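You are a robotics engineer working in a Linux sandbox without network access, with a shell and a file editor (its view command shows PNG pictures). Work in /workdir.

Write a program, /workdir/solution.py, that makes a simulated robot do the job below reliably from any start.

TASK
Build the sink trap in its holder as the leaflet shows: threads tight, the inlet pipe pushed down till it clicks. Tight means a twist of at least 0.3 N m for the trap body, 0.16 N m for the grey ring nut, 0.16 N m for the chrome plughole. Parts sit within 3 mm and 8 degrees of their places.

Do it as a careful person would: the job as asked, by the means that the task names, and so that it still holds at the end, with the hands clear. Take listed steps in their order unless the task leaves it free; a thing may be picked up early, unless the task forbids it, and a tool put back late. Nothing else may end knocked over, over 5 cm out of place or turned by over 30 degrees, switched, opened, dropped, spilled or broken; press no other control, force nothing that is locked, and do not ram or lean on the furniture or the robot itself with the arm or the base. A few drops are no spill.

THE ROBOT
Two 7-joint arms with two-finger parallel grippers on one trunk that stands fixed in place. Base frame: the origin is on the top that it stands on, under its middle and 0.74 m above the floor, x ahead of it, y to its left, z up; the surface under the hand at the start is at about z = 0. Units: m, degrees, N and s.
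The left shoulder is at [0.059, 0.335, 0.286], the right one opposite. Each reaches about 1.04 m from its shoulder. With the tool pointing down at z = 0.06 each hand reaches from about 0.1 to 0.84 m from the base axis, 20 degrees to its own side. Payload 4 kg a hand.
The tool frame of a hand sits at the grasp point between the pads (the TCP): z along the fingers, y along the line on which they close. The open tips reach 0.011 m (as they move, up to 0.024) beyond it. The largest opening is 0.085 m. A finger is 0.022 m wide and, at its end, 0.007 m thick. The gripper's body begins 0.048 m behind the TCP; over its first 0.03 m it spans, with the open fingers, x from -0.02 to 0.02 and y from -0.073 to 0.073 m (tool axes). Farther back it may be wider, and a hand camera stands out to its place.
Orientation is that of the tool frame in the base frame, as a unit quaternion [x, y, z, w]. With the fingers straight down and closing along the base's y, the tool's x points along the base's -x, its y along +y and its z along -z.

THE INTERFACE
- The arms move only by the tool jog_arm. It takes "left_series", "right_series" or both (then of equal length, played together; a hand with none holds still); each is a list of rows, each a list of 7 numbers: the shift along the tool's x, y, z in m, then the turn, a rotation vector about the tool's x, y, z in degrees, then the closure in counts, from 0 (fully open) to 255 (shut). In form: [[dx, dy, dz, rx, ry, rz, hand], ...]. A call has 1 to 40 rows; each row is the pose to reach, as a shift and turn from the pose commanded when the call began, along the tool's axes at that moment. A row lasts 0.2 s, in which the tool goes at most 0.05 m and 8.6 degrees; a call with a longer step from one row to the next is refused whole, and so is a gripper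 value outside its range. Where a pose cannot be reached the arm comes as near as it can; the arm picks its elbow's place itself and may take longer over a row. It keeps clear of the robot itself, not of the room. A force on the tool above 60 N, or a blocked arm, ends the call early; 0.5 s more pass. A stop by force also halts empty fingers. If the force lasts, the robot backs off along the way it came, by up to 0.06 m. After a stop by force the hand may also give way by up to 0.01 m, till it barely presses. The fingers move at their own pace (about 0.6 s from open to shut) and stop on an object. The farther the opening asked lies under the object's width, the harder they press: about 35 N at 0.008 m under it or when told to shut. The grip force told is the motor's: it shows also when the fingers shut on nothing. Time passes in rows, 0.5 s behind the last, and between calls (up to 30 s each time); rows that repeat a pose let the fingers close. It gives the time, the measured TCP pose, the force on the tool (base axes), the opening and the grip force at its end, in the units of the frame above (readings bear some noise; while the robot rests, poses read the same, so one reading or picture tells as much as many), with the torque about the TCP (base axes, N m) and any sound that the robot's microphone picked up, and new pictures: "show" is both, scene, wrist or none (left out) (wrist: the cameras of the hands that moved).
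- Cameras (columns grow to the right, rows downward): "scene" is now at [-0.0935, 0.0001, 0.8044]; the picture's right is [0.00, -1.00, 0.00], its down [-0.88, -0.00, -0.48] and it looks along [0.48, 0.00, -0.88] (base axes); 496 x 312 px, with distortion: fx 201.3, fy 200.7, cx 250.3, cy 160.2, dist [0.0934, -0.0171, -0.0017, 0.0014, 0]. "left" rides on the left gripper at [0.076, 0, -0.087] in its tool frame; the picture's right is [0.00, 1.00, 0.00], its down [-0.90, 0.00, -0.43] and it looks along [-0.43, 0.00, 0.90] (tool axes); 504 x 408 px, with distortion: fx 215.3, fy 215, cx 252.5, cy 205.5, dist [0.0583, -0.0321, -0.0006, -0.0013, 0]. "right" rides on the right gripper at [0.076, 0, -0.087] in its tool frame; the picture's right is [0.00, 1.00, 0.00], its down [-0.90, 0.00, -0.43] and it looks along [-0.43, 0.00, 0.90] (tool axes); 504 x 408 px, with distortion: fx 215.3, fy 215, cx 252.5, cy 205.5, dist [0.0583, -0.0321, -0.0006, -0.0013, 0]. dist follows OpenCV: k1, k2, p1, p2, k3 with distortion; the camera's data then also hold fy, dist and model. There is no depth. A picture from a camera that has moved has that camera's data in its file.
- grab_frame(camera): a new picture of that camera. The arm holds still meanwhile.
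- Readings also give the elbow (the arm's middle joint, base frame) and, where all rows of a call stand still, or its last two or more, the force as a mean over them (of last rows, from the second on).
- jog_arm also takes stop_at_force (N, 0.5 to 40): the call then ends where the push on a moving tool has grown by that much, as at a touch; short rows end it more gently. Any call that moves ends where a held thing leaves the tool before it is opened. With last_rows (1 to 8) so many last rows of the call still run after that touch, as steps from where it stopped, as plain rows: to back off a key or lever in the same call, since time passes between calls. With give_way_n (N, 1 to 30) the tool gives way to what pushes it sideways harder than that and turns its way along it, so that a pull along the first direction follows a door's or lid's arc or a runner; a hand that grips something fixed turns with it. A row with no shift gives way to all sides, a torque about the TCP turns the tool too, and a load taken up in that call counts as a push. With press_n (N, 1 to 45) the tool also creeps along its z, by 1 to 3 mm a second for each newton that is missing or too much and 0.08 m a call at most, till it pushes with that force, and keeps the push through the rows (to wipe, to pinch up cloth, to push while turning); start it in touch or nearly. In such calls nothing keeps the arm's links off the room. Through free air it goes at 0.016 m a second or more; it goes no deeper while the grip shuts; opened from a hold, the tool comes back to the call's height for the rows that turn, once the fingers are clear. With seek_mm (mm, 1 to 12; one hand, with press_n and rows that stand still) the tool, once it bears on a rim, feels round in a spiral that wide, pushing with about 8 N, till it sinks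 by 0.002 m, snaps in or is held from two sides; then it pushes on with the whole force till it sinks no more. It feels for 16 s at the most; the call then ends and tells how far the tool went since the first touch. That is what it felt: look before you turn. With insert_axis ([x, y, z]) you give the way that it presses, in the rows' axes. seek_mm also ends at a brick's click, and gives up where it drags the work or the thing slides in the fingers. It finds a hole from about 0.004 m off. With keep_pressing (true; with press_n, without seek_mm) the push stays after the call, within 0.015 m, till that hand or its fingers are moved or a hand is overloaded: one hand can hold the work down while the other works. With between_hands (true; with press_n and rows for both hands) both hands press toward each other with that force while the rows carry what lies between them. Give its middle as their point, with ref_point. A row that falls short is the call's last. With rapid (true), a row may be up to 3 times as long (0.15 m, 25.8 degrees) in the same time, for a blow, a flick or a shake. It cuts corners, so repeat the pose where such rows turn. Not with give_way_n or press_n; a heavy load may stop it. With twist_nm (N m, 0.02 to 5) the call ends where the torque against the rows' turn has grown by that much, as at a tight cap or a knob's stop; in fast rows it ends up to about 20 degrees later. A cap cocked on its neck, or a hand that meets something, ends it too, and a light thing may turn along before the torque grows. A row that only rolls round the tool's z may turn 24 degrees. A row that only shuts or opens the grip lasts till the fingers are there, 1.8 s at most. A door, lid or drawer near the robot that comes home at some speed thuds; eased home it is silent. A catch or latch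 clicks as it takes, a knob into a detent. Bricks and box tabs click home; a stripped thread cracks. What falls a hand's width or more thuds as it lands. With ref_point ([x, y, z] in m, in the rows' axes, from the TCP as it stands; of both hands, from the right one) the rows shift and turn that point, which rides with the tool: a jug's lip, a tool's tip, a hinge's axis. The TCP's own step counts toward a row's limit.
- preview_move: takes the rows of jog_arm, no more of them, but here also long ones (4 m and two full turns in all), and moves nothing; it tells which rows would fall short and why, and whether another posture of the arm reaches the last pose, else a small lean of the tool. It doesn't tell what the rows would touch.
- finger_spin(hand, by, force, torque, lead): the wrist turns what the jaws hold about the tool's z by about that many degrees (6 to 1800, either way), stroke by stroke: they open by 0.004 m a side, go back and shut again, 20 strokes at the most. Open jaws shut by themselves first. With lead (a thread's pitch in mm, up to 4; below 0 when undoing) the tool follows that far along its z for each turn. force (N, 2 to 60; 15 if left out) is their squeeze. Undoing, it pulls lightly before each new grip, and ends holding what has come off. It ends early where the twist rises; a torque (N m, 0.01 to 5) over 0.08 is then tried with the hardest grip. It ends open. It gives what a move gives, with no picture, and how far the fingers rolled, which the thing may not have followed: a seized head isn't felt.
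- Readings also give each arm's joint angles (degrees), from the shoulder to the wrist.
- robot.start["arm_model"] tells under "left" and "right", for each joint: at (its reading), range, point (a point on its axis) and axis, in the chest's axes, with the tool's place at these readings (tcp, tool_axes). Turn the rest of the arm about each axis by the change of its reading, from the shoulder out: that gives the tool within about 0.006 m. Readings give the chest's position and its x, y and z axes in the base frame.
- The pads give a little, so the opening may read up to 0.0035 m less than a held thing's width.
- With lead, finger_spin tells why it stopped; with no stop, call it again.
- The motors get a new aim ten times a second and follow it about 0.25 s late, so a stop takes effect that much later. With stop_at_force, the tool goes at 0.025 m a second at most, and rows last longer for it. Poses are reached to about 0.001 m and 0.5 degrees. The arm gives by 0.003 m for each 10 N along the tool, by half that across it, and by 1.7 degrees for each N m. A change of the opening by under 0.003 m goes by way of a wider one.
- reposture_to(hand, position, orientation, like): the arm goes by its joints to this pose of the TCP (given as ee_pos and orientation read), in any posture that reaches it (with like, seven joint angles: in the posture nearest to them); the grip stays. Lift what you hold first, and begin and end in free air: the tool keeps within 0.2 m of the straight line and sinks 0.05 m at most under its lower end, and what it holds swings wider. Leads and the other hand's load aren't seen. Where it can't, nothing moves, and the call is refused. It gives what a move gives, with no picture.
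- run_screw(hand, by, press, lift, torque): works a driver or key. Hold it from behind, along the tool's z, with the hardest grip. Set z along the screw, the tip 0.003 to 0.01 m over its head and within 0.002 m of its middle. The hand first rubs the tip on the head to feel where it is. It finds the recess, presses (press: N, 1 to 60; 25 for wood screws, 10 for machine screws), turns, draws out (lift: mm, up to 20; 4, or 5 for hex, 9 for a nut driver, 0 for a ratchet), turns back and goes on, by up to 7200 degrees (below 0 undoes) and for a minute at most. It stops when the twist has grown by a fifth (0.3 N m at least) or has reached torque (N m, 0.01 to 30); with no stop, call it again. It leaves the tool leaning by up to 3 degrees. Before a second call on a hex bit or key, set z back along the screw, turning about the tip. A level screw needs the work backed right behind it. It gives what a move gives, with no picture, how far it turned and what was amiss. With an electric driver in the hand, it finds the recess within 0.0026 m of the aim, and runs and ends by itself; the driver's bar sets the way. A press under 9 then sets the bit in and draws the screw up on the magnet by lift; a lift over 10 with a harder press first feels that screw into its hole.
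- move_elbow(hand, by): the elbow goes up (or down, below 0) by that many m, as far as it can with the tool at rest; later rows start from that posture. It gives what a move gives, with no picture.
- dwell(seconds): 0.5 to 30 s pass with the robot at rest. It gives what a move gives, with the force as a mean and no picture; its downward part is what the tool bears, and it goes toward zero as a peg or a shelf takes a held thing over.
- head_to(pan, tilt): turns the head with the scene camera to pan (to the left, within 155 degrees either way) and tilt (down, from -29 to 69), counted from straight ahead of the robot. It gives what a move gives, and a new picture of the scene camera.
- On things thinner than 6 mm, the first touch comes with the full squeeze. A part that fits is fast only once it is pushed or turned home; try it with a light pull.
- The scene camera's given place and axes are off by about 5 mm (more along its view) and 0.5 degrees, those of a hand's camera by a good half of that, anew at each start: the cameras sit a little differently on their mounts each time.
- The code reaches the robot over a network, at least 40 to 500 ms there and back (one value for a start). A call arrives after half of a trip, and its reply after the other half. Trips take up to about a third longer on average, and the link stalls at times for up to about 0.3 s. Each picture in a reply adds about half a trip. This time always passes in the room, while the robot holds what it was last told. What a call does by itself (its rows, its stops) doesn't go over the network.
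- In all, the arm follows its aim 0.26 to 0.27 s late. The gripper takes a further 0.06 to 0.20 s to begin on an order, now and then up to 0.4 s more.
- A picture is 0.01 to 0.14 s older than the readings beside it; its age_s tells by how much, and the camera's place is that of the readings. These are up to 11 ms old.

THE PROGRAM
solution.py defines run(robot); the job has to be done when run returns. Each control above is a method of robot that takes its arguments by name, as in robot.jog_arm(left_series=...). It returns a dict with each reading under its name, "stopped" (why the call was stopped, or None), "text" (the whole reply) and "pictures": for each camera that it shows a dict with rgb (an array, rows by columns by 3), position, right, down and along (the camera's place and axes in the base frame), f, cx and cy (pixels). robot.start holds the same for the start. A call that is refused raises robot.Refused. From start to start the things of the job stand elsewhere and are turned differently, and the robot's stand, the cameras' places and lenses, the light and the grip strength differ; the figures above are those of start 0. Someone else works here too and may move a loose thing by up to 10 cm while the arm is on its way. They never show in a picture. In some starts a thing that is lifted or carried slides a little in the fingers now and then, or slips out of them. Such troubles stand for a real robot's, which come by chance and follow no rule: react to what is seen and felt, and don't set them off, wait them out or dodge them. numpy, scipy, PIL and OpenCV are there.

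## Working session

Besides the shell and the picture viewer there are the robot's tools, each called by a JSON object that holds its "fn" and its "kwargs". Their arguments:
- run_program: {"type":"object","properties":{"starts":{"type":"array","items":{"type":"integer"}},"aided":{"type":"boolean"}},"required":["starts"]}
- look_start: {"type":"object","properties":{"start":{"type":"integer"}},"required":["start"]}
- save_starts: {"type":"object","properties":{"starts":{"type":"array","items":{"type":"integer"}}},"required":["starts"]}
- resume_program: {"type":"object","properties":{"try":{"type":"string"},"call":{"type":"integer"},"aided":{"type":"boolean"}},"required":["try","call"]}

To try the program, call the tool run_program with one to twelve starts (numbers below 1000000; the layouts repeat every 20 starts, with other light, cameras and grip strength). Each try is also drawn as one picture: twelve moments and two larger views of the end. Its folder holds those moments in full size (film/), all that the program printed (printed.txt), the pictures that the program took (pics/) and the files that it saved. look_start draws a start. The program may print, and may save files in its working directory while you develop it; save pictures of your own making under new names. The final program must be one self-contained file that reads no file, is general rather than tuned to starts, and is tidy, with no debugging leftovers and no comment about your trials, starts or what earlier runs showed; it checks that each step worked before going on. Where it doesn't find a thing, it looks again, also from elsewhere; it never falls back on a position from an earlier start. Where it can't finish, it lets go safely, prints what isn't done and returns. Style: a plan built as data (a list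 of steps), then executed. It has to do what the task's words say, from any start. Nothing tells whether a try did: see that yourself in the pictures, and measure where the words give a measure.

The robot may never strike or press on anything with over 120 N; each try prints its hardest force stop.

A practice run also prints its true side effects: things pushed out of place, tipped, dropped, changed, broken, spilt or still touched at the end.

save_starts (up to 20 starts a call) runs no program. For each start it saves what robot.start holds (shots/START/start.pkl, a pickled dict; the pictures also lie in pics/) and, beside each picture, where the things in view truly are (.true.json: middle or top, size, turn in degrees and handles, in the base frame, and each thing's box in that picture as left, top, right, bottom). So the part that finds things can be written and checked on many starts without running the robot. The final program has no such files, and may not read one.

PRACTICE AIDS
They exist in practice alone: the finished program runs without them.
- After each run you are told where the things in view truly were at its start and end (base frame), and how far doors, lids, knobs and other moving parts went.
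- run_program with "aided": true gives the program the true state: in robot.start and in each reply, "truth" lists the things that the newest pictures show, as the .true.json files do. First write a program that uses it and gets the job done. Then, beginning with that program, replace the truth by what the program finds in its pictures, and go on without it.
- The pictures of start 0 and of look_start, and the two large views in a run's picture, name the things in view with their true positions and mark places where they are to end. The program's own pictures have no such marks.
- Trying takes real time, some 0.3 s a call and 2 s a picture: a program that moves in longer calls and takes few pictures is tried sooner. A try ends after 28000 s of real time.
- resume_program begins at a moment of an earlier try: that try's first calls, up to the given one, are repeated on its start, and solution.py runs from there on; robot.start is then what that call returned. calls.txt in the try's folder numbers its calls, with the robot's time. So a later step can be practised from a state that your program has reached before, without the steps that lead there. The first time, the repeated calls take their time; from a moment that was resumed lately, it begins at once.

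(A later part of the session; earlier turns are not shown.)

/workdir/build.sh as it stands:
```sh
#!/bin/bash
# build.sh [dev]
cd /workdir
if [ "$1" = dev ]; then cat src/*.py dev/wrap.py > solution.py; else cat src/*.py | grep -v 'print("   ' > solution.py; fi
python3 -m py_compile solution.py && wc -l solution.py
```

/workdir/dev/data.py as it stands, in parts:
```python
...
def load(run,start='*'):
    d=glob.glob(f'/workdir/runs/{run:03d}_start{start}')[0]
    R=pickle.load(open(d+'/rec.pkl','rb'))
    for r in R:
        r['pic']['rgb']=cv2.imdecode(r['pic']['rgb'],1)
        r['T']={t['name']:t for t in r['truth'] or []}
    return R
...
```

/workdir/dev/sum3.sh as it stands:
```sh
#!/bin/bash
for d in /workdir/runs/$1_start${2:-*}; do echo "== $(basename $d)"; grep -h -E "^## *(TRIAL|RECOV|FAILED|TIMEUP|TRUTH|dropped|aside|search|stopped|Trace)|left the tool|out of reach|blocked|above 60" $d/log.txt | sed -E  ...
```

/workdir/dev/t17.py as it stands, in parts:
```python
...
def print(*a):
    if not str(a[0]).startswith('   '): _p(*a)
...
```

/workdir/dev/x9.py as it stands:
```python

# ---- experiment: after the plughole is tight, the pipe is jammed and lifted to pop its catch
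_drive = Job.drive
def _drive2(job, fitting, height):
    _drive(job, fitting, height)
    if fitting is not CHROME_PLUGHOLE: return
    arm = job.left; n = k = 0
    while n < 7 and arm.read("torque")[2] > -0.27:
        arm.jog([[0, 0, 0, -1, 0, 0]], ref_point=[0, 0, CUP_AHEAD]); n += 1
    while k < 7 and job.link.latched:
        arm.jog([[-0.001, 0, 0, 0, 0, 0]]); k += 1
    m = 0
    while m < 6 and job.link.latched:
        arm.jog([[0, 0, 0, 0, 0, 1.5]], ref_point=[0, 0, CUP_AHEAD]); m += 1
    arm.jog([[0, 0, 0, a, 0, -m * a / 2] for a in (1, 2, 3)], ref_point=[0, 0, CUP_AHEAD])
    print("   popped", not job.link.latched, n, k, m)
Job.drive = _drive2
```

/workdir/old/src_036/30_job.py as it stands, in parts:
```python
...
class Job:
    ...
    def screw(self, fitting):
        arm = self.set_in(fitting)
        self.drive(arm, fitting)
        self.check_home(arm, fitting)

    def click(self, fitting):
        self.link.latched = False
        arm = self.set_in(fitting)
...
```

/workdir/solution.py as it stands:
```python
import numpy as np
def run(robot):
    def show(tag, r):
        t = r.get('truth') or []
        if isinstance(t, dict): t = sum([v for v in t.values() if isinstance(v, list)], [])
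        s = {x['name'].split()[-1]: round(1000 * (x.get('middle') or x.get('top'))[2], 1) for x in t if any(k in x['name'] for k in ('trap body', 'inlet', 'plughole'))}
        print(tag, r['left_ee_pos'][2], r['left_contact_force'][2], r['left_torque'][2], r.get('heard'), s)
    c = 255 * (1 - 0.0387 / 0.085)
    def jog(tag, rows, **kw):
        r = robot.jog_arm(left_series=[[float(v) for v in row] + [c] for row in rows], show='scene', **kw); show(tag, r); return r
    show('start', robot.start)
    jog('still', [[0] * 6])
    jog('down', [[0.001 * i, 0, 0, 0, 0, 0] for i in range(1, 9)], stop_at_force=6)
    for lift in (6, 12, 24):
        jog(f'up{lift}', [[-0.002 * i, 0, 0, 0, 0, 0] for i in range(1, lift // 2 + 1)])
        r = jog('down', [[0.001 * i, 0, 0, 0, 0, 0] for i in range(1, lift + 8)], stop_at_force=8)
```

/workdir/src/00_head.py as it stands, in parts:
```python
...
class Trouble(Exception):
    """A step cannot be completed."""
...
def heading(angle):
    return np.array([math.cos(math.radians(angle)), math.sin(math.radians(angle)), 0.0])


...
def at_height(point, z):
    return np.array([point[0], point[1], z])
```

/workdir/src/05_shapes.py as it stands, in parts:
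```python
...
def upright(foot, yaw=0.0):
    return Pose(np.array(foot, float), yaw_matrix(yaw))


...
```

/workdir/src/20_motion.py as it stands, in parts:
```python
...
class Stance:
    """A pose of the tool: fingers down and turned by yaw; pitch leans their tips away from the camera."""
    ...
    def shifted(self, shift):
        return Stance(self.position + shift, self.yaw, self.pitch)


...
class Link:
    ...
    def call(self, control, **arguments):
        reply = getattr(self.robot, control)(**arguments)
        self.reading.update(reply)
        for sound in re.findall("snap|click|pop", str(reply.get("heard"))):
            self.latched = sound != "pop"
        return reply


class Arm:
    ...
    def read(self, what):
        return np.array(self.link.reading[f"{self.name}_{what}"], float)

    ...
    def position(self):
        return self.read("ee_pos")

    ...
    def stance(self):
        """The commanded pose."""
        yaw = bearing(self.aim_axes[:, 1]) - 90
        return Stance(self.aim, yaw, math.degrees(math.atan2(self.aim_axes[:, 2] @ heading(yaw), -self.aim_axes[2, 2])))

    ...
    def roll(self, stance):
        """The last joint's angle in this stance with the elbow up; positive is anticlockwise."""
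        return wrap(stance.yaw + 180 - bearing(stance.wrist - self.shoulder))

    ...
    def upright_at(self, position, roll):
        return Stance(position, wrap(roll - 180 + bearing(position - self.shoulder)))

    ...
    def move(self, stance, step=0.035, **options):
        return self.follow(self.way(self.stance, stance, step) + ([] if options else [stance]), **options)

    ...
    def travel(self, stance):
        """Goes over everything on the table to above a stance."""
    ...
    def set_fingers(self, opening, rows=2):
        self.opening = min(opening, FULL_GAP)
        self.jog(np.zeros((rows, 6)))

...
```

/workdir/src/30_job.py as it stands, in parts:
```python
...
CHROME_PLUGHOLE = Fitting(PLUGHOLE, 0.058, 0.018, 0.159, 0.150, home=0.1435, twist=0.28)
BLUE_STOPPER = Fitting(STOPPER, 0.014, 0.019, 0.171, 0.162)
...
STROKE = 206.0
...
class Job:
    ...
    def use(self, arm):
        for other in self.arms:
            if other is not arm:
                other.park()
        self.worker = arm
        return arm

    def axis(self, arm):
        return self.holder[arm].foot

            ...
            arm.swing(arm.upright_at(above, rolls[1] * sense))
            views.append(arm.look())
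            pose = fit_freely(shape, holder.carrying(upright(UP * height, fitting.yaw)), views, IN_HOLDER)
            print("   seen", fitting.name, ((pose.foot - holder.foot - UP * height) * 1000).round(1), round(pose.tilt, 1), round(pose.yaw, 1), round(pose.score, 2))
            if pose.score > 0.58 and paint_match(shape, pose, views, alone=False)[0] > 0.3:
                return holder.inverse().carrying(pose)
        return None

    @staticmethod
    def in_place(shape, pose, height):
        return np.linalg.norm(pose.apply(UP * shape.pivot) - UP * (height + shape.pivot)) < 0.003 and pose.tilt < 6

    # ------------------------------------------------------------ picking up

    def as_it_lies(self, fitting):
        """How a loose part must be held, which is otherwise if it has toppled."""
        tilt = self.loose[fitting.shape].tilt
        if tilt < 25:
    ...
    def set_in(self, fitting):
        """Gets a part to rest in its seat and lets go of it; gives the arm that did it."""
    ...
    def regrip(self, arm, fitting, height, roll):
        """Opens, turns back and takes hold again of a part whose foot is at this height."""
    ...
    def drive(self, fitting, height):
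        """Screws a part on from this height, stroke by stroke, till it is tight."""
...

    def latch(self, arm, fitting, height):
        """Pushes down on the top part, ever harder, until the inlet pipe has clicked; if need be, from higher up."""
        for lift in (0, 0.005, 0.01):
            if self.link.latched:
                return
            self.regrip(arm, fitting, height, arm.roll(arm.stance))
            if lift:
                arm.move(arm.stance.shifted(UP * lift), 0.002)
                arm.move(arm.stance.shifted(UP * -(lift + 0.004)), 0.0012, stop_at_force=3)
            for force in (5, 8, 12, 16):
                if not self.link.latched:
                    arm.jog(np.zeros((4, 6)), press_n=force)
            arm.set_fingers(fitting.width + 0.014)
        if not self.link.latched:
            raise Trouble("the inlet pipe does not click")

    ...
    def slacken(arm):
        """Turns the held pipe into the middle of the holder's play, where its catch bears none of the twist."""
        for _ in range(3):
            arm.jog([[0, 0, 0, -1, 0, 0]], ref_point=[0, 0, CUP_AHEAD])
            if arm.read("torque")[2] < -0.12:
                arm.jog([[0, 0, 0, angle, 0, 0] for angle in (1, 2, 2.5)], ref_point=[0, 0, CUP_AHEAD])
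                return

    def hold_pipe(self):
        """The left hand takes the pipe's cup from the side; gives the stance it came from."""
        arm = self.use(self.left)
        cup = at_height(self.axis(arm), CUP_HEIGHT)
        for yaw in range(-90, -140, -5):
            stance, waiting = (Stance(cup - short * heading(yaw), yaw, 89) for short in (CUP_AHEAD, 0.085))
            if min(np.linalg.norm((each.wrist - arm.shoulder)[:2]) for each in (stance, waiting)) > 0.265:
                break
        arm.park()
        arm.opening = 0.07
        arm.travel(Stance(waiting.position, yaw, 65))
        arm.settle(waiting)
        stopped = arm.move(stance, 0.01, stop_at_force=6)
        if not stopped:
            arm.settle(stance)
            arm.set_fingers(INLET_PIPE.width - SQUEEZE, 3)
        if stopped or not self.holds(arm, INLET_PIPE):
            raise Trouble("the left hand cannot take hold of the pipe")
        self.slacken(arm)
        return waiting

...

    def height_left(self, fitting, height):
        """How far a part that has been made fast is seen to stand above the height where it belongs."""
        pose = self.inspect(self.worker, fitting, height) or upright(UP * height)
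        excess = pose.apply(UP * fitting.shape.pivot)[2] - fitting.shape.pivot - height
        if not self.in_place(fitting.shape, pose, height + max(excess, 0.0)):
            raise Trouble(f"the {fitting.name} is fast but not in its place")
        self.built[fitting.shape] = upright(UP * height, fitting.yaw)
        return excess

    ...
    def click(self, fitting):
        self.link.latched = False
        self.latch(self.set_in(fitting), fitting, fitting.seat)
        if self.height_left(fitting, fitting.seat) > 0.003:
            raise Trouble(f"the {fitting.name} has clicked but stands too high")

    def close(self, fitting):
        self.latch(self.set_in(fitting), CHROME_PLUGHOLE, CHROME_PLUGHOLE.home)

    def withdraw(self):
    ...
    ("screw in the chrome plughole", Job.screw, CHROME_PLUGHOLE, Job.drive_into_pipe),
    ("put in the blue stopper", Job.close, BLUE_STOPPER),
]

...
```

{"fn": "resume_program", "kwargs": {"try": "045_start21", "call": 352, "aided": true}}

```text
start 21: the program crashed; ended at 670 s after 0 calls; force stops 0; side effects: trap pipe is still touched; picture: runs/046_start21/film.png
truly, at the start (base frame, m): trap bottom middle [0.351, 0.223, 0.026], turned -49.0 degrees; black sealing ring middle [0.265, 0.072, 0.012], turned -108.0 degrees; red seal middle [0.474, 0.116, 0.006], turned -98.0 degrees; blue stopper middle [0.248, -0.192, 0.014], turned -118.0 degrees; trap body middle [0.159, 0.05, 0.036], turned 106.0 degrees; grey ring nut middle [0.196, -0.072, 0.009], turned 122.0 degrees; inlet pipe middle [0.322, -0.177, 0.036], turned 168.0 degrees; chrome plughole middle [0.473, -0.135, 0.014], turned -149.0 degrees; trap leaflet middle [0.631, -0.05, 0.133], turned -91.0 degrees; cross handle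 middle [0.368, 0.54, 0.142], turned -90.0 degrees; red scrap tray middle [0.298, 0.36, 0.009], turned -90.0 degrees; brass tap head middle [0.368, 0.54, 0.111], turned -90.0 degrees; tap leaflet middle [0.631, 0.52, 0.133], turned -90.0 degrees; seal rest middle [0.265, 0.072, 0.005], turned -108.0 degrees
truly, at the end (base frame, m): trap bottom middle [0.368, -0.03, 0.033], turned -88.0 degrees; black sealing ring middle [0.368, -0.031, 0.047], turned -135.0 degrees; red seal middle [0.37, -0.032, 0.123], turned -82.0 degrees; blue stopper middle [0.248, -0.192, 0.014], turned -118.0 degrees; trap body middle [0.371, -0.045, 0.085], turned -83.0 degrees; grey ring nut middle [0.37, -0.032, 0.124], turned 142.0 degrees; inlet pipe middle [0.37, -0.032, 0.125], turned -179.0 degrees; chrome plughole middle [0.371, -0.033, 0.16], turned -144.0 degrees; seal rest middle [0.265, 0.072, 0.005], turned -108.0 degrees; trap leaflet middle [0.631, -0.05, 0.133], turned -91.0 degrees; red scrap tray middle [0.298, 0.36, 0.009], turned -90.0 degrees
Traceback (most recent call last):
  File "solution.py", line 11, in run
    show('start', robot.start)
    ~~~~^^^^^^^^^^^^^^^^^^^^^^
  File "solution.py", line 6, in show
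    s = {x['name'].split()[-1]: round(1000 * (x.get('middle') or x.get('top'))[2], 1) for x in t if any(k in x['name'] for k in ('trap body', 'inlet', 'plughole'))}
                                             ~~~~~~~~~~~~~~~~~~~~~~~~~~~~~~~~~^^^
TypeError: 'NoneType' object is not subscriptable
```

```bash
cd /workdir && python3 - <<'EOF'
import pickle
R=pickle.load(open('runs/045_start21/rec.pkl','rb'))
t=R[-1]['truth']; print(type(t)); print(str(t)[:500])
EOF
```

```text
<class 'list'>
[{'name': 'trap bottom', 'centre': [0.368, -0.03, 0.032], 'size': [0.058, 0.058, 0.052], 'yaw': -92.0, 'tilt': 0, 'foot_top_z': [0.006, 0.058]}, {'name': 'black sealing ring', 'centre': [0.367, -0.03, 0.046], 'size': [0.06, 0.06, 0.004], 'yaw': -140.0, 'tilt': 0, 'foot_top_z': [0.044, 0.048]}, {'name': 'red seal', 'centre': [0.368, -0.03, 0.122], 'size': [0.04, 0.04, 0.011], 'yaw': -87.0, 'tilt': 0, 'foot_top_z': [0.117, 0.128]}, {'name': 'blue stopper', 'centre': [0.248, -0.192, 0.014], 'size':
```

```bash
cd /workdir && sed -i "s/(x.get('middle') or x.get('top'))\[2\]/x['centre'][2]/" solution.py
```

```text
(no output)
```

{"fn": "resume_program", "kwargs": {"try": "045_start21", "call": 352, "aided": true}}

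```text
start 21: the program ran to its end; ended at 693 s after 8 calls; force stops 0; side effects: trap pipe is still touched; picture: runs/047_start21/film.png
truly, at the start (base frame, m): trap bottom middle [0.351, 0.223, 0.026], turned -49.0 degrees; black sealing ring middle [0.265, 0.072, 0.012], turned -108.0 degrees; red seal middle [0.474, 0.116, 0.006], turned -98.0 degrees; blue stopper middle [0.248, -0.192, 0.014], turned -118.0 degrees; trap body middle [0.159, 0.05, 0.036], turned 106.0 degrees; grey ring nut middle [0.196, -0.072, 0.009], turned 122.0 degrees; inlet pipe middle [0.322, -0.177, 0.036], turned 168.0 degrees; chrome plughole middle [0.473, -0.135, 0.014], turned -149.0 degrees; trap leaflet middle [0.631, -0.05, 0.133], turned -91.0 degrees; cross handle middle [0.368, 0.54, 0.142], turned -90.0 degrees; red scrap tray middle [0.298, 0.36, 0.009], turned -90.0 degrees; brass tap head middle [0.368, 0.54, 0.111], turned -90.0 degrees; tap leaflet middle [0.631, 0.52, 0.133], turned -90.0 degrees; seal rest middle [0.265, 0.072, 0.005], turned -108.0 degrees
truly, at the end (base frame, m): trap bottom middle [0.368, -0.03, 0.032], turned -88.0 degrees; black sealing ring middle [0.368, -0.03, 0.046], turned -136.0 degrees; blue stopper middle [0.248, -0.192, 0.014], turned -118.0 degrees; trap body middle [0.37, -0.045, 0.085], turned -83.0 degrees; grey ring nut middle [0.369, -0.031, 0.123], turned 142.0 degrees; inlet pipe middle [0.369, -0.031, 0.123], turned -179.0 degrees; chrome plughole middle [0.369, -0.031, 0.158], turned -145.0 degrees; seal rest middle [0.265, 0.072, 0.005], turned -108.0 degrees; trap leaflet middle [0.631, -0.05, 0.133], turned -91.0 degrees; red scrap tray middle [0.298, 0.36, 0.009], turned -90.0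 degrees
start 0.1493 -2.0 -0.03 None {'body': 85.0, 'pipe': 125.0, 'plughole': 160.0}
still 0.1495 -1.0 -0.04 None {'body': 85.0, 'pipe': 125.0, 'plughole': 160.0}
down 0.1472 0.2 -0.03 snap {'body': 85.0, 'pipe': 123.0, 'plughole': 158.0}
up6 0.1524 -3.9 -0.01 None {'body': 90.0, 'pipe': 128.0, 'plughole': 163.0}
down 0.1469 0.2 0.04 None {'body': 85.0, 'pipe': 123.0, 'plughole': 158.0}
up12 0.1572 -7.7 -0.03 None {'body': 95.0, 'pipe': 133.0, 'plughole': 168.0}
down 0.1468 0.7 0.02 None {'body': 85.0, 'pipe': 123.0, 'plughole': 158.0}
up24 0.1638 -16.7 0.07 None {'body': 101.0, 'pipe': 140.0, 'plughole': 174.0}
down 0.147 0.7 -0.01 None {'body': 85.0, 'pipe': 123.0, 'plughole': 158.0}
```

```bash
cd /workdir && cat > dev/x10.py <<'EOF'

def run(robot):
    job = Job(robot); call = job.link.call
    def spy(control, **kw):
        r = call(control, **kw)
        if r.get('heard'): print('HEARD', r['heard'])
        return r
    job.link.call = spy
    for arm in job.arms: job.holder[arm] = upright(np.array([0.3683, -0.030, 0.0]), 0)
    arm = job.left; arm.opening = 0.0387
    def show(tag):
        t = call('grab_frame', camera='scene').get('truth') or []
        print(tag, arm.position[2], arm.read('contact_force')[2], {x['name'].split()[-1]: x['centre'][2] for x in t if any(k in x['name'] for k in ('trap body', 'inlet', 'plughole'))})
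    cup = at_height(job.axis(arm), CUP_HEIGHT); waiting = Stance(cup - 0.085 * heading(-90), -90, 89)
    show('start')
    arm.set_fingers(0.07); show('released')
    arm.move(waiting)
    job.use(arm).move(Stance(at_height(waiting.position, TRAVEL_HEIGHT), waiting.yaw, 65))
    arm.travel(arm.upright_at(job.axis(arm), 50))
    job.regrip(arm, CHROME_PLUGHOLE, CHROME_PLUGHOLE.home, 50); show('gripped')
    for force in (5, 8, 12):
        arm.jog(np.zeros((4, 6)), press_n=force); show(f'press {force}')
    arm.set_fingers(0.072)
    job.hold_pipe(); show('side')
    for force in (4, 8, 12):
        arm.move(arm.stance.shifted(UP * -0.008), 0.001, stop_at_force=force); show(f'push {force}')
    for lift in (0.004, 0.008):
        arm.move(arm.stance.shifted(UP * lift), 0.002); show('up')
        arm.move(arm.stance.shifted(UP * -(lift + 0.006)), 0.001, stop_at_force=8); show('down')
    arm.set_fingers(0.07)
EOF
cat src/*.py dev/x10.py > solution.py
```

```text
(no output)
```

{"fn": "resume_program", "kwargs": {"try": "045_start21", "call": 352, "aided": true}}

```text
start 21: the program ran to its end; ended at 741 s after 47 calls; force stops 0; side effects: none; picture: runs/048_start21/film.png
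truly, at the start (base frame, m): trap bottom middle [0.351, 0.223, 0.026], turned -49.0 degrees; black sealing ring middle [0.265, 0.072, 0.012], turned -108.0 degrees; red seal middle [0.474, 0.116, 0.006], turned -98.0 degrees; blue stopper middle [0.248, -0.192, 0.014], turned -118.0 degrees; trap body middle [0.159, 0.05, 0.036], turned 106.0 degrees; grey ring nut middle [0.196, -0.072, 0.009], turned 122.0 degrees; inlet pipe middle [0.322, -0.177, 0.036], turned 168.0 degrees; chrome plughole middle [0.473, -0.135, 0.014], turned -149.0 degrees; trap leaflet middle [0.631, -0.05, 0.133], turned -91.0 degrees; cross handle middle [0.368, 0.54, 0.142], turned -90.0 degrees; red scrap tray middle [0.298, 0.36, 0.009], turned -90.0 degrees; brass tap head middle [0.368, 0.54, 0.111], turned -90.0 degrees; tap leaflet middle [0.631, 0.52, 0.133], turned -90.0 degrees; seal rest middle [0.265, 0.072, 0.005], turned -108.0 degrees
truly, at the end (base frame, m): trap bottom middle [0.368, -0.03, 0.032], turned -88.0 degrees; black sealing ring middle [0.367, -0.03, 0.046], turned -136.0 degrees; blue stopper middle [0.248, -0.192, 0.014], turned -118.0 degrees; trap body middle [0.37, -0.044, 0.085], turned -83.0 degrees; grey ring nut middle [0.368, -0.03, 0.123], turned 142.0 degrees; inlet pipe middle [0.368, -0.03, 0.123], turned -176.0 degrees; chrome plughole middle [0.368, -0.03, 0.157], turned -142.0 degrees; seal rest middle [0.265, 0.072, 0.005], turned -108.0 degrees; trap leaflet middle [0.631, -0.05, 0.133], turned -91.0 degrees; dark peg middle [0.258, -0.618, 0.065], turned -90.0 degrees; pale dowel middle [0.208, -0.618, 0.049], turned -90.0 degrees; pale dowel middle [0.258, -0.568, 0.049], turned -90.0 degrees; pale dowel middle [0.208, -0.568, 0.049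], turned -90.0 degrees; pale dowel middle [0.158, -0.618, 0.049], turned -90.0 degrees; pale dowel middle [0.158, -0.568, 0.049], turned -90.0 degrees; dowel block middle [0.208, -0.593, 0.013], turned -90.0 degrees
start 0.1493 -2.0 {'body': 0.085, 'pipe': 0.125, 'plughole': 0.16}
released 0.1498 0.7 {'body': 0.085, 'pipe': 0.124, 'plughole': 0.158}
gripped 0.1808 -0.1 {'body': 0.085, 'pipe': 0.124, 'plughole': 0.158}
press 5 0.1797 3.8 {'body': 0.085, 'pipe': 0.123, 'plughole': 0.157}
press 8 0.1796 8.4 {'body': 0.085, 'pipe': 0.122, 'plughole': 0.157}
press 12 0.1797 13.1 {'body': 0.084, 'pipe': 0.122, 'plughole': 0.157}
side 0.1472 0.7 {'body': 0.085, 'pipe': 0.123, 'plughole': 0.158}
HEARD snap
push 4 0.147 0.2 {'body': 0.085, 'pipe': 0.123, 'plughole': 0.157}
push 8 0.147 0.5 {'body': 0.085, 'pipe': 0.123, 'plughole': 0.157}
push 12 0.1469 0.9 {'body': 0.085, 'pipe': 0.123, 'plughole': 0.157}
up 0.1493 -3.3 {'body': 0.087, 'pipe': 0.125, 'plughole': 0.16}
down 0.1469 0.4 {'body': 0.085, 'pipe': 0.123, 'plughole': 0.158}
up 0.1534 -3.3 {'body': 0.091, 'pipe': 0.129, 'plughole': 0.164}
down 0.1468 0.3 {'body': 0.085, 'pipe': 0.123, 'plughole': 0.157}
```

```bash
cd /workdir && python3 - <<'EOF'
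p='src/30_job.py'; s=open(p).read()
old=s[s.index('    def latch(self, arm'):s.index('    @staticmethod\n    def slacken')]
new='''    def latch(self, arm):
        """Unless its catch holds already, pushes the gripped pipe down, ever harder, until it clicks."""
        for force in (5, 8, 12, 16):
            if not self.link.latched:
                arm.move(arm.stance.shifted(UP * -0.008), 0.001, stop_at_force=force)
        if not self.link.latched:
            raise Trouble("the inlet pipe does not click")

'''
s=s.replace(old,new)
old=s[s.index('        self.slacken(arm)\n'):s.index('    def height_left(')]
new='''        self.latch(arm)
        self.slacken(arm)
        return waiting

    def let_pipe_go(self, waiting):
        """The left hand sees to it that the pipe's catch holds, backs away and comes upright over the holder."""
        arm = self.left
        self.latch(arm)
        arm.set_fingers(0.07)
        arm.move(waiting)
        self.use(arm).move(Stance(at_height(waiting.position, TRAVEL_HEIGHT), waiting.yaw, 65))
        arm.travel(arm.upright_at(self.axis(arm), 50))

    def drive_into_pipe(self, fitting, height):
        """One hand holds the pipe, to spare its catch, while the other screws."""
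        waiting = self.hold_pipe()
        self.worker = self.right
        self.right.travel(self.right.upright_at(self.axis(self.right), STROKE / 2))
        self.drive(fitting, height)
        self.let_pipe_go(waiting)

'''
s=s.replace(old,new)
s=s.replace('''        self.latch(self.set_in(fitting), fitting, fitting.seat)
        if self.height_left''','''        arm = self.set_in(fitting)
        if not self.link.latched:
            self.regrip(arm, fitting, fitting.seat, arm.roll(arm.stance))
            self.latch(arm)
            arm.set_fingers(fitting.width + 0.014)
        if self.height_left''')
s=s.replace('''    def close(self, fitting):
        self.latch(self.set_in(fitting), CHROME_PLUGHOLE, CHROME_PLUGHOLE.home)
''','''    def secure(self):
        """Clicks the pipe in again if its catch was heard to let go."""
        if not self.link.latched:
            self.let_pipe_go(self.hold_pipe())
''')
s=s.replace('''    ("put in the blue stopper", Job.close, BLUE_STOPPER),
''','''    ("put in the blue stopper", Job.set_in, BLUE_STOPPER),
    ("see that the pipe's catch still holds", Job.secure),
''')
open(p,'w').write(s)
EOF
diff old/src_043/30_job.py src/30_job.py | grep -c .; sed -n '/def latch/,$p' src/30_job.py
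cat >> dev/x9.py <<'EOF'
# and in some starts it is popped once more, and left so, before the stopper goes in
_let = Job.let_pipe_go
N = []
def _let2(job, waiting):
    if not N and job.link.reading['time'] % 2 < 1:
        N.append(1); job.latch(job.left); keep = _drive
        globals()['_drive'] = lambda *a: None
        _drive2(job, CHROME_PLUGHOLE, 0); globals()['_drive'] = keep
        was = job.link.latched; job.link.latched = True
        _let(job, waiting); job.link.latched = was
    else:
        N.append(1); _let(job, waiting)
Job.let_pipe_go = _let2
EOF
cat src/*.py dev/x9.py dev/wrap.py > solution.py && python3 -m py_compile solution.py
```

```text
70
    def latch(self, arm):
        """Unless its catch holds already, pushes the gripped pipe down, ever harder, until it clicks."""
        for force in (5, 8, 12, 16):
            if not self.link.latched:
                arm.move(arm.stance.shifted(UP * -0.008), 0.001, stop_at_force=force)
        if not self.link.latched:
            raise Trouble("the inlet pipe does not click")

    @staticmethod
    def slacken(arm):
        """Turns the held pipe into the middle of the holder's play, where its catch bears none of the twist."""
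        for _ in range(3):
            arm.jog([[0, 0, 0, -1, 0, 0]], ref_point=[0, 0, CUP_AHEAD])
            if arm.read("torque")[2] < -0.12:
                arm.jog([[0, 0, 0, angle, 0, 0] for angle in (1, 2, 2.5)], ref_point=[0, 0, CUP_AHEAD])
                return

    def hold_pipe(self):
        """The left hand takes the pipe's cup from the side; gives the stance it came from."""
        arm = self.use(self.left)
        cup = at_height(self.axis(arm), CUP_HEIGHT)
        for yaw in range(-90, -140, -5):
            stance, waiting = (Stance(cup - short * heading(yaw), yaw, 89) for short in (CUP_AHEAD, 0.085))
            if min(np.linalg.norm((each.wrist - arm.shoulder)[:2]) for each in (stance, waiting)) > 0.265:
                break
        arm.park()
        arm.opening = 0.07
        arm.travel(Stance(waiting.position, yaw, 65))
        arm.settle(waiting)
        stopped = arm.move(stance, 0.01, stop_at_force=6)
        if not stopped:
            arm.settle(stance)
            arm.set_fingers(INLET_PIPE.width - SQUEEZE, 3)
        if stopped or not self.holds(arm, INLET_PIPE):
            raise Trouble("the left hand cannot take hold of the pipe")
        self.latch(arm)
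        self.slacken(arm)
        return waiting

    def let_pipe_go(self, waiting):
        """The left hand sees to it that the pipe's catch holds, backs away and comes upright over the holder."""
        arm = self.left
        self.latch(arm)
        arm.set_fingers(0.07)
        arm.move(waiting)
        self.use(arm).move(Stance(at_height(waiting.position, TRAVEL_HEIGHT), waiting.yaw, 65))
        arm.travel(arm.upright_at(self.axis(arm), 50))

    def drive_into_pipe(self, fitting, height):
        """One hand holds the pipe, to spare its catch, while the other screws."""
        waiting = self.hold_pipe()
        self.worker = self.right
        self.right.travel(self.right.upright_at(self.axis(self.right), STROKE / 2))
        self.drive(fitting, height)
        self.let_pipe_go(waiting)

    def height_left(self, fitting, height):
        """How far a part that has been made fast is seen to stand above the height where it belongs."""
        pose = self.inspect(self.worker, fitting, height) or upright(UP * height)
        excess = pose.apply(UP * fitting.shape.pivot)[2] - fitting.shape.pivot - height
        if not self.in_place(fitting.shape, pose, height + max(excess, 0.0)):
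            raise Trouble(f"the {fitting.name} is fast but not in its place")
        self.built[fitting.shape] = upright(UP * height, fitting.yaw)
        return excess

    # ------------------------------------------------------------ steps

    def clear_sweep(self, fitting):
        """Moves a tall part out of the circle that the outlet sweeps."""
        pose = self.loose.get(fitting.shape)
        if pose and np.linalg.norm(pose.foot - self.axis(self.left)) < 0.1:
            self.put_aside(self.pick(fitting))

    def screw(self, fitting, drive):
        self.set_in(fitting)
        height = fitting.seat
        for _ in range(3):
            drive(self, fitting, height)
            excess = self.height_left(fitting, fitting.home)
            if excess < 0.0015:
                return
            height = fitting.home + excess - 0.001
        raise Trouble(f"the {fitting.name} is tight but not fully on")

    def click(self, fitting):
        self.link.latched = False
        arm = self.set_in(fitting)
        if not self.link.latched:
            self.regrip(arm, fitting, fitting.seat, arm.roll(arm.stance))
            self.latch(arm)
            arm.set_fingers(fitting.width + 0.014)
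        if self.height_left(fitting, fitting.seat) > 0.003:
            raise Trouble(f"the {fitting.name} has clicked but stands too high")

    def secure(self):
        """Clicks the pipe in again if its catch was heard to let go."""
        if not self.link.latched:
            self.let_pipe_go(self.hold_pipe())

    def withdraw(self):
        """Puts down what is held and takes both hands away."""
        if self.held:
            self.put_aside(self.worker)
        for arm in sorted(self.arms, key=lambda each: abs(each.stance.pitch)):
            if arm.read("finger_force") > 5:
                arm.set_fingers(arm.gap + 0.02)
            arm.park()


PLAN = [
    ("find the holder and the parts", Job.survey),
    ("set the trap bottom into the holder", Job.set_in, TRAP_BOTTOM),
    ("lay the black ring over its thread", Job.set_in, BLACK_RING),
    ("make room for the outlet", Job.clear_sweep, INLET_PIPE),
    ("screw on the trap body", Job.screw, TRAP_BODY, Job.drive),
    ("lay in the red seal", Job.set_in, RED_SEAL),
    ("screw on the grey ring nut", Job.screw, RING_NUT, Job.drive),
    ("push in the inlet pipe till it clicks", Job.click, INLET_PIPE),
    ("screw in the chrome plughole", Job.screw, CHROME_PLUGHOLE, Job.drive_into_pipe),
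    ("put in the blue stopper", Job.set_in, BLUE_STOPPER),
    ("see that the pipe's catch still holds", Job.secure),
]


def run(robot):
    job = Job(robot)
    for index, (task, action, *arguments) in enumerate(PLAN):
        try:
            action(job, *arguments)
        except (Trouble, robot.Refused) as trouble:
            print(f"stopped because {trouble}; not done: " + "; ".join(step[0] for step in PLAN[index:]))
            break
        print(f"done: {task}")
    try:
        job.withdraw()
    except (Trouble, robot.Refused) as trouble:
        print(f"the hands are not parked because {trouble}")
```

{"fn": "run_program", "kwargs": {"starts": [21,22,27,29,30], "aided": true}}

```text
start 21: the program ran to its end; ended at 880 s after 451 calls; force stops 0; side effects: none; picture: runs/049_start21/film.png
truly, at the start (base frame, m): trap bottom middle [0.351, 0.223, 0.026], turned -49.0 degrees; black sealing ring middle [0.265, 0.072, 0.012], turned -108.0 degrees; red seal middle [0.474, 0.116, 0.006], turned -98.0 degrees; blue stopper middle [0.248, -0.192, 0.014], turned -118.0 degrees; trap body middle [0.159, 0.05, 0.036], turned 106.0 degrees; grey ring nut middle [0.196, -0.072, 0.009], turned 122.0 degrees; inlet pipe middle [0.322, -0.177, 0.036], turned 168.0 degrees; chrome plughole middle [0.473, -0.135, 0.014], turned -149.0 degrees; trap leaflet middle [0.631, -0.05, 0.133], turned -91.0 degrees; cross handle middle [0.368, 0.54, 0.142], turned -90.0 degrees; red scrap tray middle [0.298, 0.36, 0.009], turned -90.0 degrees; brass tap head middle [0.368, 0.54, 0.111], turned -90.0 degrees; tap leaflet middle [0.631, 0.52, 0.133], turned -90.0 degrees; seal rest middle [0.265, 0.072, 0.005], turned -108.0 degrees
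truly, at the end (base frame, m): trap bottom middle [0.368, -0.03, 0.032], turned -89.0 degrees; blue stopper middle [0.368, -0.03, 0.176], turned -87.0 degrees; trap body middle [0.369, -0.044, 0.085], turned -86.0 degrees; grey ring nut middle [0.368, -0.03, 0.123], turned 151.0 degrees; inlet pipe middle [0.368, -0.03, 0.123], turned -165.0 degrees; chrome plughole middle [0.368, -0.03, 0.157], turned -121.0 degrees; cross handle middle [0.368, 0.54, 0.142], turned -90.0 degrees; brass tap head middle [0.368, 0.54, 0.111], turned -90.0 degrees; dark peg middle [0.258, -0.618, 0.065], turned -90.0 degrees; pale dowel middle [0.208, -0.618, 0.049], turned -90.0 degrees; pale dowel middle [0.258, -0.568, 0.049], turned -90.0 degrees; pale dowel middle [0.208, -0.568, 0.049], turned -90.0 degrees; pale dowel middle [0.158, -0.618, 0.049], turned -90.0 degrees; pale dowel middle [0.158, -0.568, 0.049], turned -90.0 degrees; dowel block middle [0.208, -0.593, 0.013], turned -90.0 degrees; rack foot middle [0.31, -0.685, 0.02], turned -90.0 degrees

start 22: the program ran to its end; ended at 1063 s after 425 calls; force stops 0; side effects: none; picture: runs/049_start22/film.png
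truly, at the start (base frame, m): trap bottom middle [0.24, -0.005, 0.026], turned -61.0 degrees; black sealing ring middle [0.307, 0.116, 0.012], turned -113.0 degrees; red seal middle [0.251, 0.25, 0.006], turned 127.0 degrees; blue stopper middle [0.169, -0.222, 0.014], turned -20.0 degrees; trap body middle [0.462, 0.202, 0.036], turned 130.0 degrees; grey ring nut middle [0.437, 0.079, 0.009], turned -72.0 degrees; inlet pipe middle [0.421, -0.195, 0.036], turned 72.0 degrees; chrome plughole middle [0.306, -0.138, 0.014], turned 151.0 degrees; cross handle middle [0.368, 0.54, 0.142], turned -90.0 degrees; trap leaflet middle [0.631, -0.044, 0.133], turned -90.0 degrees; brass tap head middle [0.368, 0.54, 0.111], turned -90.0 degrees; red scrap tray middle [0.298, 0.36, 0.009], turned -90.0 degrees; tap leaflet middle [0.631, 0.52, 0.133], turned -90.0 degrees; seal rest middle [0.307, 0.116, 0.005], turned -113.0 degrees
truly, at the end (base frame, m): trap bottom middle [0.368, -0.03, 0.032], turned -27.0 degrees; blue stopper middle [0.369, -0.03, 0.176], turned -10.0 degrees; trap body middle [0.369, -0.044, 0.085], turned -85.0 degrees; grey ring nut middle [0.368, -0.03, 0.123], turned -21.0 degrees; inlet pipe middle [0.368, -0.03, 0.123], turned 106.0 degrees; chrome plughole middle [0.368, -0.03, 0.157], turned -118.0 degrees; cross handle middle [0.368, 0.54, 0.142], turned -90.0 degrees; brass tap head middle [0.368, 0.54, 0.111], turned -90.0 degrees; dark peg middle [0.258, -0.618, 0.065], turned -90.0 degrees; pale dowel middle [0.208, -0.618, 0.049], turned -90.0 degrees; pale dowel middle [0.258, -0.568, 0.049], turned -90.0 degrees; pale dowel middle [0.208, -0.568, 0.049], turned -90.0 degrees; pale dowel middle [0.158, -0.618, 0.049], turned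 -90.0 degrees; pale dowel middle [0.158, -0.568, 0.049], turned -90.0 degrees; dowel block middle [0.208, -0.593, 0.013], turned -90.0 degrees; rack foot middle [0.31, -0.685, 0.02], turned -90.0 degrees

start 27: the program ran to its end; ended at 1061 s after 447 calls; force stops 0; side effects: none; picture: runs/049_start27/film.png
truly, at the start (base frame, m): trap bottom middle [0.161, 0.1, 0.026], turned -21.0 degrees; black sealing ring middle [0.282, 0.138, 0.012], turned -69.0 degrees; red seal middle [0.226, -0.085, 0.006], turned -107.0 degrees; blue stopper middle [0.443, -0.219, 0.014], turned -153.0 degrees; trap body middle [0.403, 0.135, 0.036], turned -105.0 degrees; grey ring nut middle [0.398, -0.122, 0.009], turned 71.0 degrees; inlet pipe middle [0.489, -0.082, 0.036], turned -91.0 degrees; chrome plughole middle [0.277, -0.261, 0.014], turned -68.0 degrees; seal rest middle [0.282, 0.138, 0.005], turned -69.0 degrees; red scrap tray middle [0.298, 0.36, 0.009], turned -90.0 degrees; trap leaflet middle [0.632, -0.03, 0.133], turned -90.0 degrees; cross handle middle [0.368, 0.54, 0.142], turned -90.0 degrees; brass tap head middle [0.368, 0.54, 0.111], turned -90.0 degrees; tap leaflet middle [0.631, 0.52, 0.133], turned -90.0 degrees
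truly, at the end (base frame, m): trap bottom middle [0.368, -0.03, 0.032], turned -29.0 degrees; blue stopper middle [0.367, -0.03, 0.176], turned -123.0 degrees; trap body middle [0.368, -0.044, 0.085], turned -88.0 degrees; grey ring nut middle [0.368, -0.03, 0.123], turned 93.0 degrees; inlet pipe middle [0.368, -0.03, 0.123], turned -98.0 degrees; chrome plughole middle [0.368, -0.03, 0.157], turned -44.0 degrees; cross handle middle [0.368, 0.54, 0.142], turned -90.0 degrees; brass tap head middle [0.368, 0.54, 0.111], turned -90.0 degrees; dark peg middle [0.258, -0.618, 0.065], turned -90.0 degrees; pale dowel middle [0.208, -0.618, 0.049], turned -90.0 degrees; pale dowel middle [0.258, -0.568, 0.049], turned -90.0 degrees; pale dowel middle [0.208, -0.568, 0.049], turned -90.0 degrees; pale dowel middle [0.158, -0.618, 0.049], turned -90.0 degrees; pale dowel middle [0.158, -0.568, 0.049], turned -90.0 degrees; dowel block middle [0.208, -0.593, 0.013], turned -90.0 degrees; rack foot middle [0.31, -0.685, 0.02], turned -90.0 degrees

start 29: the program ran to its end; ended at 861 s after 427 calls; force stops 0; side effects: none; picture: runs/049_start29/film.png
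truly, at the start (base frame, m): trap bottom middle [0.228, 0.002, 0.026], turned 122.0 degrees; black sealing ring middle [0.335, 0.105, 0.012], turned -123.0 degrees; red seal middle [0.46, 0.232, 0.006], turned 135.0 degrees; blue stopper middle [0.118, -0.135, 0.014], turned -98.0 degrees; trap body middle [0.455, 0.084, 0.036], turned 150.0 degrees; grey ring nut middle [0.272, -0.188, 0.009], turned 79.0 degrees; inlet pipe middle [0.149, -0.265, 0.036], turned 50.0 degrees; chrome plughole middle [0.381, -0.219, 0.014], turned 53.0 degrees; trap leaflet middle [0.627, -0.036, 0.133], turned -91.0 degrees; seal rest middle [0.335, 0.105, 0.005], turned -123.0 degrees; red scrap tray middle [0.298, 0.36, 0.009], turned -90.0 degrees; cross handle middle [0.368, 0.54, 0.142], turned -90.0 degrees; brass tap head middle [0.368, 0.54, 0.111], turned -90.0 degrees
truly, at the end (base frame, m): trap bottom middle [0.368, -0.03, 0.032], turned 152.0 degrees; blue stopper middle [0.368, -0.03, 0.176], turned -78.0 degrees; trap body middle [0.369, -0.044, 0.085], turned -88.0 degrees; grey ring nut middle [0.368, -0.03, 0.123], turned 107.0 degrees; inlet pipe middle [0.368, -0.03, 0.123], turned 62.0 degrees; chrome plughole middle [0.368, -0.03, 0.157], turned 92.0 degrees; cross handle middle [0.368, 0.54, 0.142], turned -90.0 degrees; brass tap head middle [0.368, 0.54, 0.111], turned -90.0 degrees; dark peg middle [0.258, -0.618, 0.065], turned -90.0 degrees; pale dowel middle [0.208, -0.618, 0.049], turned -90.0 degrees; pale dowel middle [0.258, -0.568, 0.049], turned -90.0 degrees; pale dowel middle [0.208, -0.568, 0.049], turned -90.0 degrees; pale dowel middle [0.158, -0.618, 0.049], turned -90.0 degrees; pale dowel middle [0.158, -0.568, 0.049], turned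 -90.0 degrees; dowel block middle [0.208, -0.593, 0.013], turned -90.0 degrees; rack foot middle [0.31, -0.685, 0.02], turned -90.0 degrees

start 30: the program ran to its end; ended at 865 s after 445 calls; force stops 0; side effects: none; picture: runs/049_start30/film.png
truly, at the start (base frame, m): trap bottom middle [0.409, 0.196, 0.026], turned -72.0 degrees; black sealing ring middle [0.221, 0.026, 0.012], turned -100.0 degrees; red seal middle [0.306, 0.052, 0.006], turned -79.0 degrees; blue stopper middle [0.357, -0.225, 0.014], turned 70.0 degrees; trap body middle [0.304, 0.17, 0.036], turned 99.0 degrees; grey ring nut middle [0.288, -0.299, 0.009], turned -88.0 degrees; inlet pipe middle [0.247, -0.059, 0.036], turned -146.0 degrees; chrome plughole middle [0.375, -0.334, 0.014], turned 150.0 degrees; cross handle middle [0.368, 0.49, 0.142], turned -90.0 degrees; trap leaflet middle [0.611, -0.176, 0.133], turned -88.0 degrees; brass tap head middle [0.368, 0.49, 0.111], turned -90.0 degrees; red scrap tray middle [0.298, 0.31, 0.009], turned -90.0 degrees; tap leaflet middle [0.632, 0.47, 0.133], turned -90.0 degrees; seal rest middle [0.221, 0.026, 0.005], turned -100.0 degrees
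truly, at the end (base frame, m): trap bottom middle [0.368, -0.08, 0.032], turned -90.0 degrees; blue stopper middle [0.368, -0.08, 0.176], turned 100.0 degrees; trap body middle [0.369, -0.094, 0.085], turned -87.0 degrees; grey ring nut middle [0.368, -0.08, 0.123], turned -86.0 degrees; inlet pipe middle [0.368, -0.08, 0.123], turned -144.0 degrees; chrome plughole middle [0.368, -0.08, 0.157], turned -164.0 degrees; cross handle middle [0.368, 0.49, 0.142], turned -90.0 degrees; dark peg middle [0.258, -0.668, 0.065], turned -90.0 degrees; pale dowel middle [0.258, -0.618, 0.049], turned -90.0 degrees; brass tap head middle [0.368, 0.49, 0.111], turned -90.0 degrees; pale dowel middle [0.208, -0.618, 0.049], turned -90.0 degrees; pale dowel middle [0.208, -0.668, 0.049], turned -90.0 degrees; pale dowel middle [0.158, -0.618, 0.049], turned -90.0 degrees; pale dowel middle [0.158, -0.668, 0.049], turned -90.0 degrees; dowel block middle [0.208, -0.643, 0.013], turned -90.0 degrees; rack foot middle [0.31, -0.735, 0.02], turned -90.0 degrees
```

```bash
cd /workdir; for s in 21 22 27 29 30; do echo "== $s: $(grep -c '^## done' runs/049_start$s/log.txt) steps"; grep -E "heard" runs/049_start$s/log.txt | sed -E 's/ t[0-9.]+ p.*heard/ heard/; s/screw.drive_into_pipe.//; s/ \/ stopped.*//'| cut -c1-100 | paste -sd'|'; done; ./build.sh; python3 -m pyflakes solution.py 2>/dev/null; sed -n '59,255p' solution.py
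```

```text
== 21: 11 steps
289 click/latch/move l heard: snap|387 _drive2 l heard: pop|389 _let2/latch/move l heard: snap|397 _let2/_drive2 l heard: pop|442 secure/hold_pipe/latch/move l heard: snap
== 22: 11 steps
274 click/set_in/offer/seat/<lambda>/lower/move r heard: snap|360 _drive2 l heard: pop|362 _let2/let_pipe_go/latch/move l heard: snap
== 27: 11 steps
268 click/latch/move r heard: snap|381 _drive2 l heard: pop|383 _let2/latch/move l heard: snap|391 _let2/_drive2 l heard: pop|438 secure/hold_pipe/latch/move l heard: snap
== 29: 11 steps
299 click/latch/move l heard: snap|388 _drive2 l heard: pop|390 _let2/let_pipe_go/latch/move l heard: snap
== 30: 11 steps
297 click/set_in/offer/seat/<lambda>/lower/move l heard: snap|387 _drive2 l heard: pop|389 _let2/latch/move l heard: snap
1596 solution.py


# ---------------------------------------------------------------- shapes


def circle(radius, z, corners=36):
    angles = np.arange(corners) * 2 * np.pi / corners
    return np.c_[radius * np.cos(angles), radius * np.sin(angles), np.full(corners, z)]


def turned(*profile):
    """The convex piece through circles given as (radius, height)."""
    return np.vstack([circle(radius, z) for radius, z in profile])


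def bore(*profile):
    """The opening that is seen through circles given as (radius, height)."""
    return tuple(circle(radius, z) for radius, z in profile)


def block(low, high):
    return np.array([[x, y, z] for x in (low[0], high[0]) for y in (low[1], high[1]) for z in (low[2], high[2])])


def spout(*profile):
    """A turned piece along x, at the height of the trap body's outlet."""
    return turned(*profile)[:, [2, 0, 1]] + [0, 0, 0.035]


@dataclass(frozen=True, eq=False, repr=False)
class Shape:
    """A thing as the cameras see it, standing on its foot at the origin."""
    name: str
    paint: str
    pieces: tuple  # convex pieces that make up its outline
    marks: tuple = ()  # round edges seen from above: its opening, screw heads
    under: tuple = ()  # those seen from below
    period: int = 0  # it looks the same after a turn by this angle; 0 for a round thing

    @property
    def points(self):
        return np.vstack(self.pieces)

    @property
    def height(self):
        return self.points[:, 2].max()

    @property
    def pivot(self):
        return 0.7 * self.height

    @property
    def radius(self):
        """Of its round pieces."""
        return max(piece[:, 0].max() for piece in self.pieces if np.allclose(piece[:, :2].mean(axis=0), 0))


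HOLDER = Shape("holder", "wood", (block((-0.0546, -0.0616, 0), (0.0546, 0.0616, 0.006)),),
               marks=tuple((circle(0.0033, 0.007) + [x, y, 0],) for x in (-0.045, 0.045) for y in (-0.052, 0.052)), period=180)
REST = Shape("ring's rest", "wood", (block((-0.038, -0.012, 0), (0.038, 0.012, 0.010)),), period=180)
BOTTOM = Shape("trap bottom", "white",
               (np.vstack([circle(0.0284, 0, 6), circle(0.0288, 0.016, 6)]),
                turned((0.028, 0.015), (0.029, 0.017), (0.0291, 0.038)),
                turned((0.0252, 0.038), (0.0252, 0.0505), (0.0233, 0.0524))),
               marks=(bore((0.0214, 0.052)),), period=60)
RING = Shape("black sealing ring", "black", (turned((0.0292, 0.0005), (0.0299, 0.002), (0.0292, 0.0037)),),
             marks=(bore((0.026, 0.001), (0.0258, 0.003)),), under=(bore((0.026, 0.001), (0.0258, 0.003)),))
BODY = Shape("trap body", "white",
             (turned((0.0298, 0), (0.03, 0.013)), turned((0.0271, 0.013), (0.0271, 0.0645)),
              turned((0.0241, 0.064), (0.024, 0.07), (0.0236, 0.072)),
              spout((0.016, 0.02), (0.016, 0.048)), spout((0.0182, 0.0485), (0.018, 0.0583))),
             marks=(bore((0.0209, 0.0716)),), under=(bore((0.0255, 0)),), period=360)
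SEAL = Shape("red seal", "red", (turned((0.0195, 0), (0.0201, 0.005), (0.0201, 0.0107)),),
             marks=(bore((0.0173, 0.0106), (0.0176, 0)),), under=(bore((0.0173, 0.0106), (0.0176, 0)),))
NUT = Shape("grey ring nut", "grey", (turned((0.0285, 0), (0.029, 0.016), (0.0275, 0.018)),),
            marks=(bore((0.0178, 0.0176), (0.0167, 0.016)),), under=(bore((0.0245, 0)),))
PIPE = Shape("inlet pipe", "white",
             (turned((0.0158, 0), (0.0165, 0.05)), turned((0.02, 0.05), (0.0244, 0.0533), (0.0246, 0.0722))),
             marks=(bore((0.0205, 0.071)),), under=(bore((0.0135, 0)),))
PLUGHOLE = Shape("chrome plughole", "chrome",
                 (turned((0.018, 0), (0.019, 0.02)), turned((0.029, 0.02), (0.0288, 0.025), (0.028, 0.0274))),
                 marks=(bore((0.017, 0.0263)),), under=(bore((0.017, 0)),))
STOPPER = Shape("blue stopper", "blue",
                (turned((0.0145, 0), (0.016, 0.009)), turned((0.0203, 0.009), (0.021, 0.012)),
                 turned((0.007, 0.012), (0.0067, 0.027))))
PARTS = (BOTTOM, RING, BODY, SEAL, NUT, PIPE, PLUGHOLE, STOPPER)

# The ways in which a toppled part can rest on a table, as tilt and turn about its own axis.
TOPPLED = {BOTTOM: [(76, 30), (90, 30), (180, 0)], RING: [], BODY: [(93, 79), (93, -79), (180, 0)],
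           SEAL: [(90, 0)], NUT: [(90, 0), (180, 0)], PIPE: [(81, 0), (180, 0)],
           PLUGHOLE: [(63, 0), (180, 0)], STOPPER: [(57, 0), (134, 0)]}


@dataclass
class Pose:
    """Where a thing's foot is, and how the thing is turned."""
    foot: np.ndarray
    axes: np.ndarray
    score: float = 0.0

    @property
    def yaw(self):
        return bearing(self.axes[:, 0])

    @property
    def tilt(self):
        return math.degrees(math.acos(np.clip(self.axes[2, 2], -1, 1)))

    def apply(self, points):
        return points @ self.axes.T + self.foot

    def carrying(self, other):
        """The pose of something whose pose is given in this one's frame."""
        return Pose(self.apply(other.foot), self.axes @ other.axes, other.score)

    def inverse(self):
        return Pose(-self.foot @ self.axes, self.axes.T)

    def nudged(self, change, pivot):
        """Shifted, and turned about a point on its axis at the height of the pivot."""
        axes = turn_matrix(change[3:]) @ self.axes
        return Pose(self.foot + change[:3] + pivot * (self.axes - axes)[:, 2], axes)


def upright(foot, yaw=0.0):
    return Pose(np.array(foot, float), yaw_matrix(yaw))


def fallen(shape, place, tilt, spin):
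    """The pose of a thing that is tilted over a place, which its lowest point is level with."""
    axes = turn_matrix([0, math.radians(tilt), 0]) @ yaw_matrix(spin)
    return Pose(at_height(place - axes[:, 2] * shape.pivot, place[2] - (shape.points @ axes[2]).min()), axes)


# ---------------------------------------------------------------- seeing

MOUNT_PLAY = np.array([0.003, 0.003, 0.005, 0.005, 0.005, 0.005])
ON_TABLE = np.array([0.01, 0.01, 0.0, 0.0, 0.0, 0.2])
LEANING = np.array([0.003, 0.003, 0.003, 0.1, 0.1, 0.1])
WORK_AREA = np.array([[-0.1, -0.56], [0.62, 0.5]])


def ramp(values, zero, one):
    return np.clip((values - zero) / (one - zero), 0, 1)


def sample(image, pixels):
    """The image's values at an array of pixel places."""
    flat = pixels.reshape(-1, 2).astype(np.float32)
    padded = np.vstack([flat, np.zeros((1024 - len(flat) % 1024, 2), np.float32)]).reshape(-1, 1024, 2)
    values = cv2.remap(image, padded, None, cv2.INTER_LINEAR)
    return values.reshape(-1, *image.shape[2:])[:len(flat)].reshape(*pixels.shape[:-1], *image.shape[2:])


def hand_pieces(gap):
    """Convex pieces of the gripper in the tool frame."""
    half, tip = gap / 2, tip_length(gap)
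    pieces = [block((-0.02, -0.04, -0.07), (0.022, 0.04, -0.05))]
    for side in (1, -1):
        pad = block((-0.012, half, tip - 0.04), (0.012, half + 0.009, tip + 0.001))
        knuckle = block((-0.016, half + 0.002, tip - 0.045), (0.016, half + 0.026, tip - 0.036))
        root = block((-0.02, 0.008, -0.072), (0.02, 0.075, -0.068))
        pieces += [pad * [1, side, 1], np.vstack([knuckle, root]) * [1, side, 1]]
    return pieces


class View:
    """One picture: where points appear in it, and what colour it shows there."""

    def __init__(self, picture, mount=None, hand=()):
        self.origin = np.array(picture["position"], float)
        self.axes = np.array([picture["right"], picture["down"], picture["along"]], float)
        self.focus = np.array([picture["f"], picture.get("fy", picture["f"])])
        self.centre = np.array([picture["cx"], picture["cy"]])
        self.lens = picture.get("dist", [0.0] * 5)
        self.mount = np.zeros(6) if mount is None else mount
        rgb = cv2.GaussianBlur(picture["rgb"].astype(np.float32), (0, 0), 0.6)
        self.clear = np.zeros(rgb.shape[:2], np.float32)
        self.clear[2:-2, 2:-2] = 1
        self.hide(hand)
        self.read_colours(rgb)

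    def hide(self, pieces):
        for piece in pieces:
            cv2.fillConvexPoly(self.clear, cv2.convexHull(self.project(piece).round().astype(np.int32)), 0)

    def read_colours(self, rgb):
        """Colours are judged against the green mat, which takes out light and colour cast."""
        red, green, blue = np.moveaxis(np.log(rgb + 6), 2, 0)
        tones = np.dstack([(red + green + blue) / 3, green - (red + blue) / 2, red - blue])
        seen = tones[::3, ::3][self.clear[::3, ::3] > 0]
        seen = seen[(np.abs(seen[:, 2]) < 0.35) & (seen[:, 0] > np.percentile(seen[:, 0], 15))]
        mat = np.median(seen[seen[:, 1] > np.percentile(seen[:, 1], 85) - 0.03], axis=0)
        light, greenness, warmth = np.moveaxis(tones - mat, 2, 0)
        foreign = ramp(greenness, -0.02, -0.065)
        neutral = foreign * ramp(np.abs(warmth), 0.4, 0.25) * ramp(greenness, -0.3, -0.2)
        self.paints = {
```

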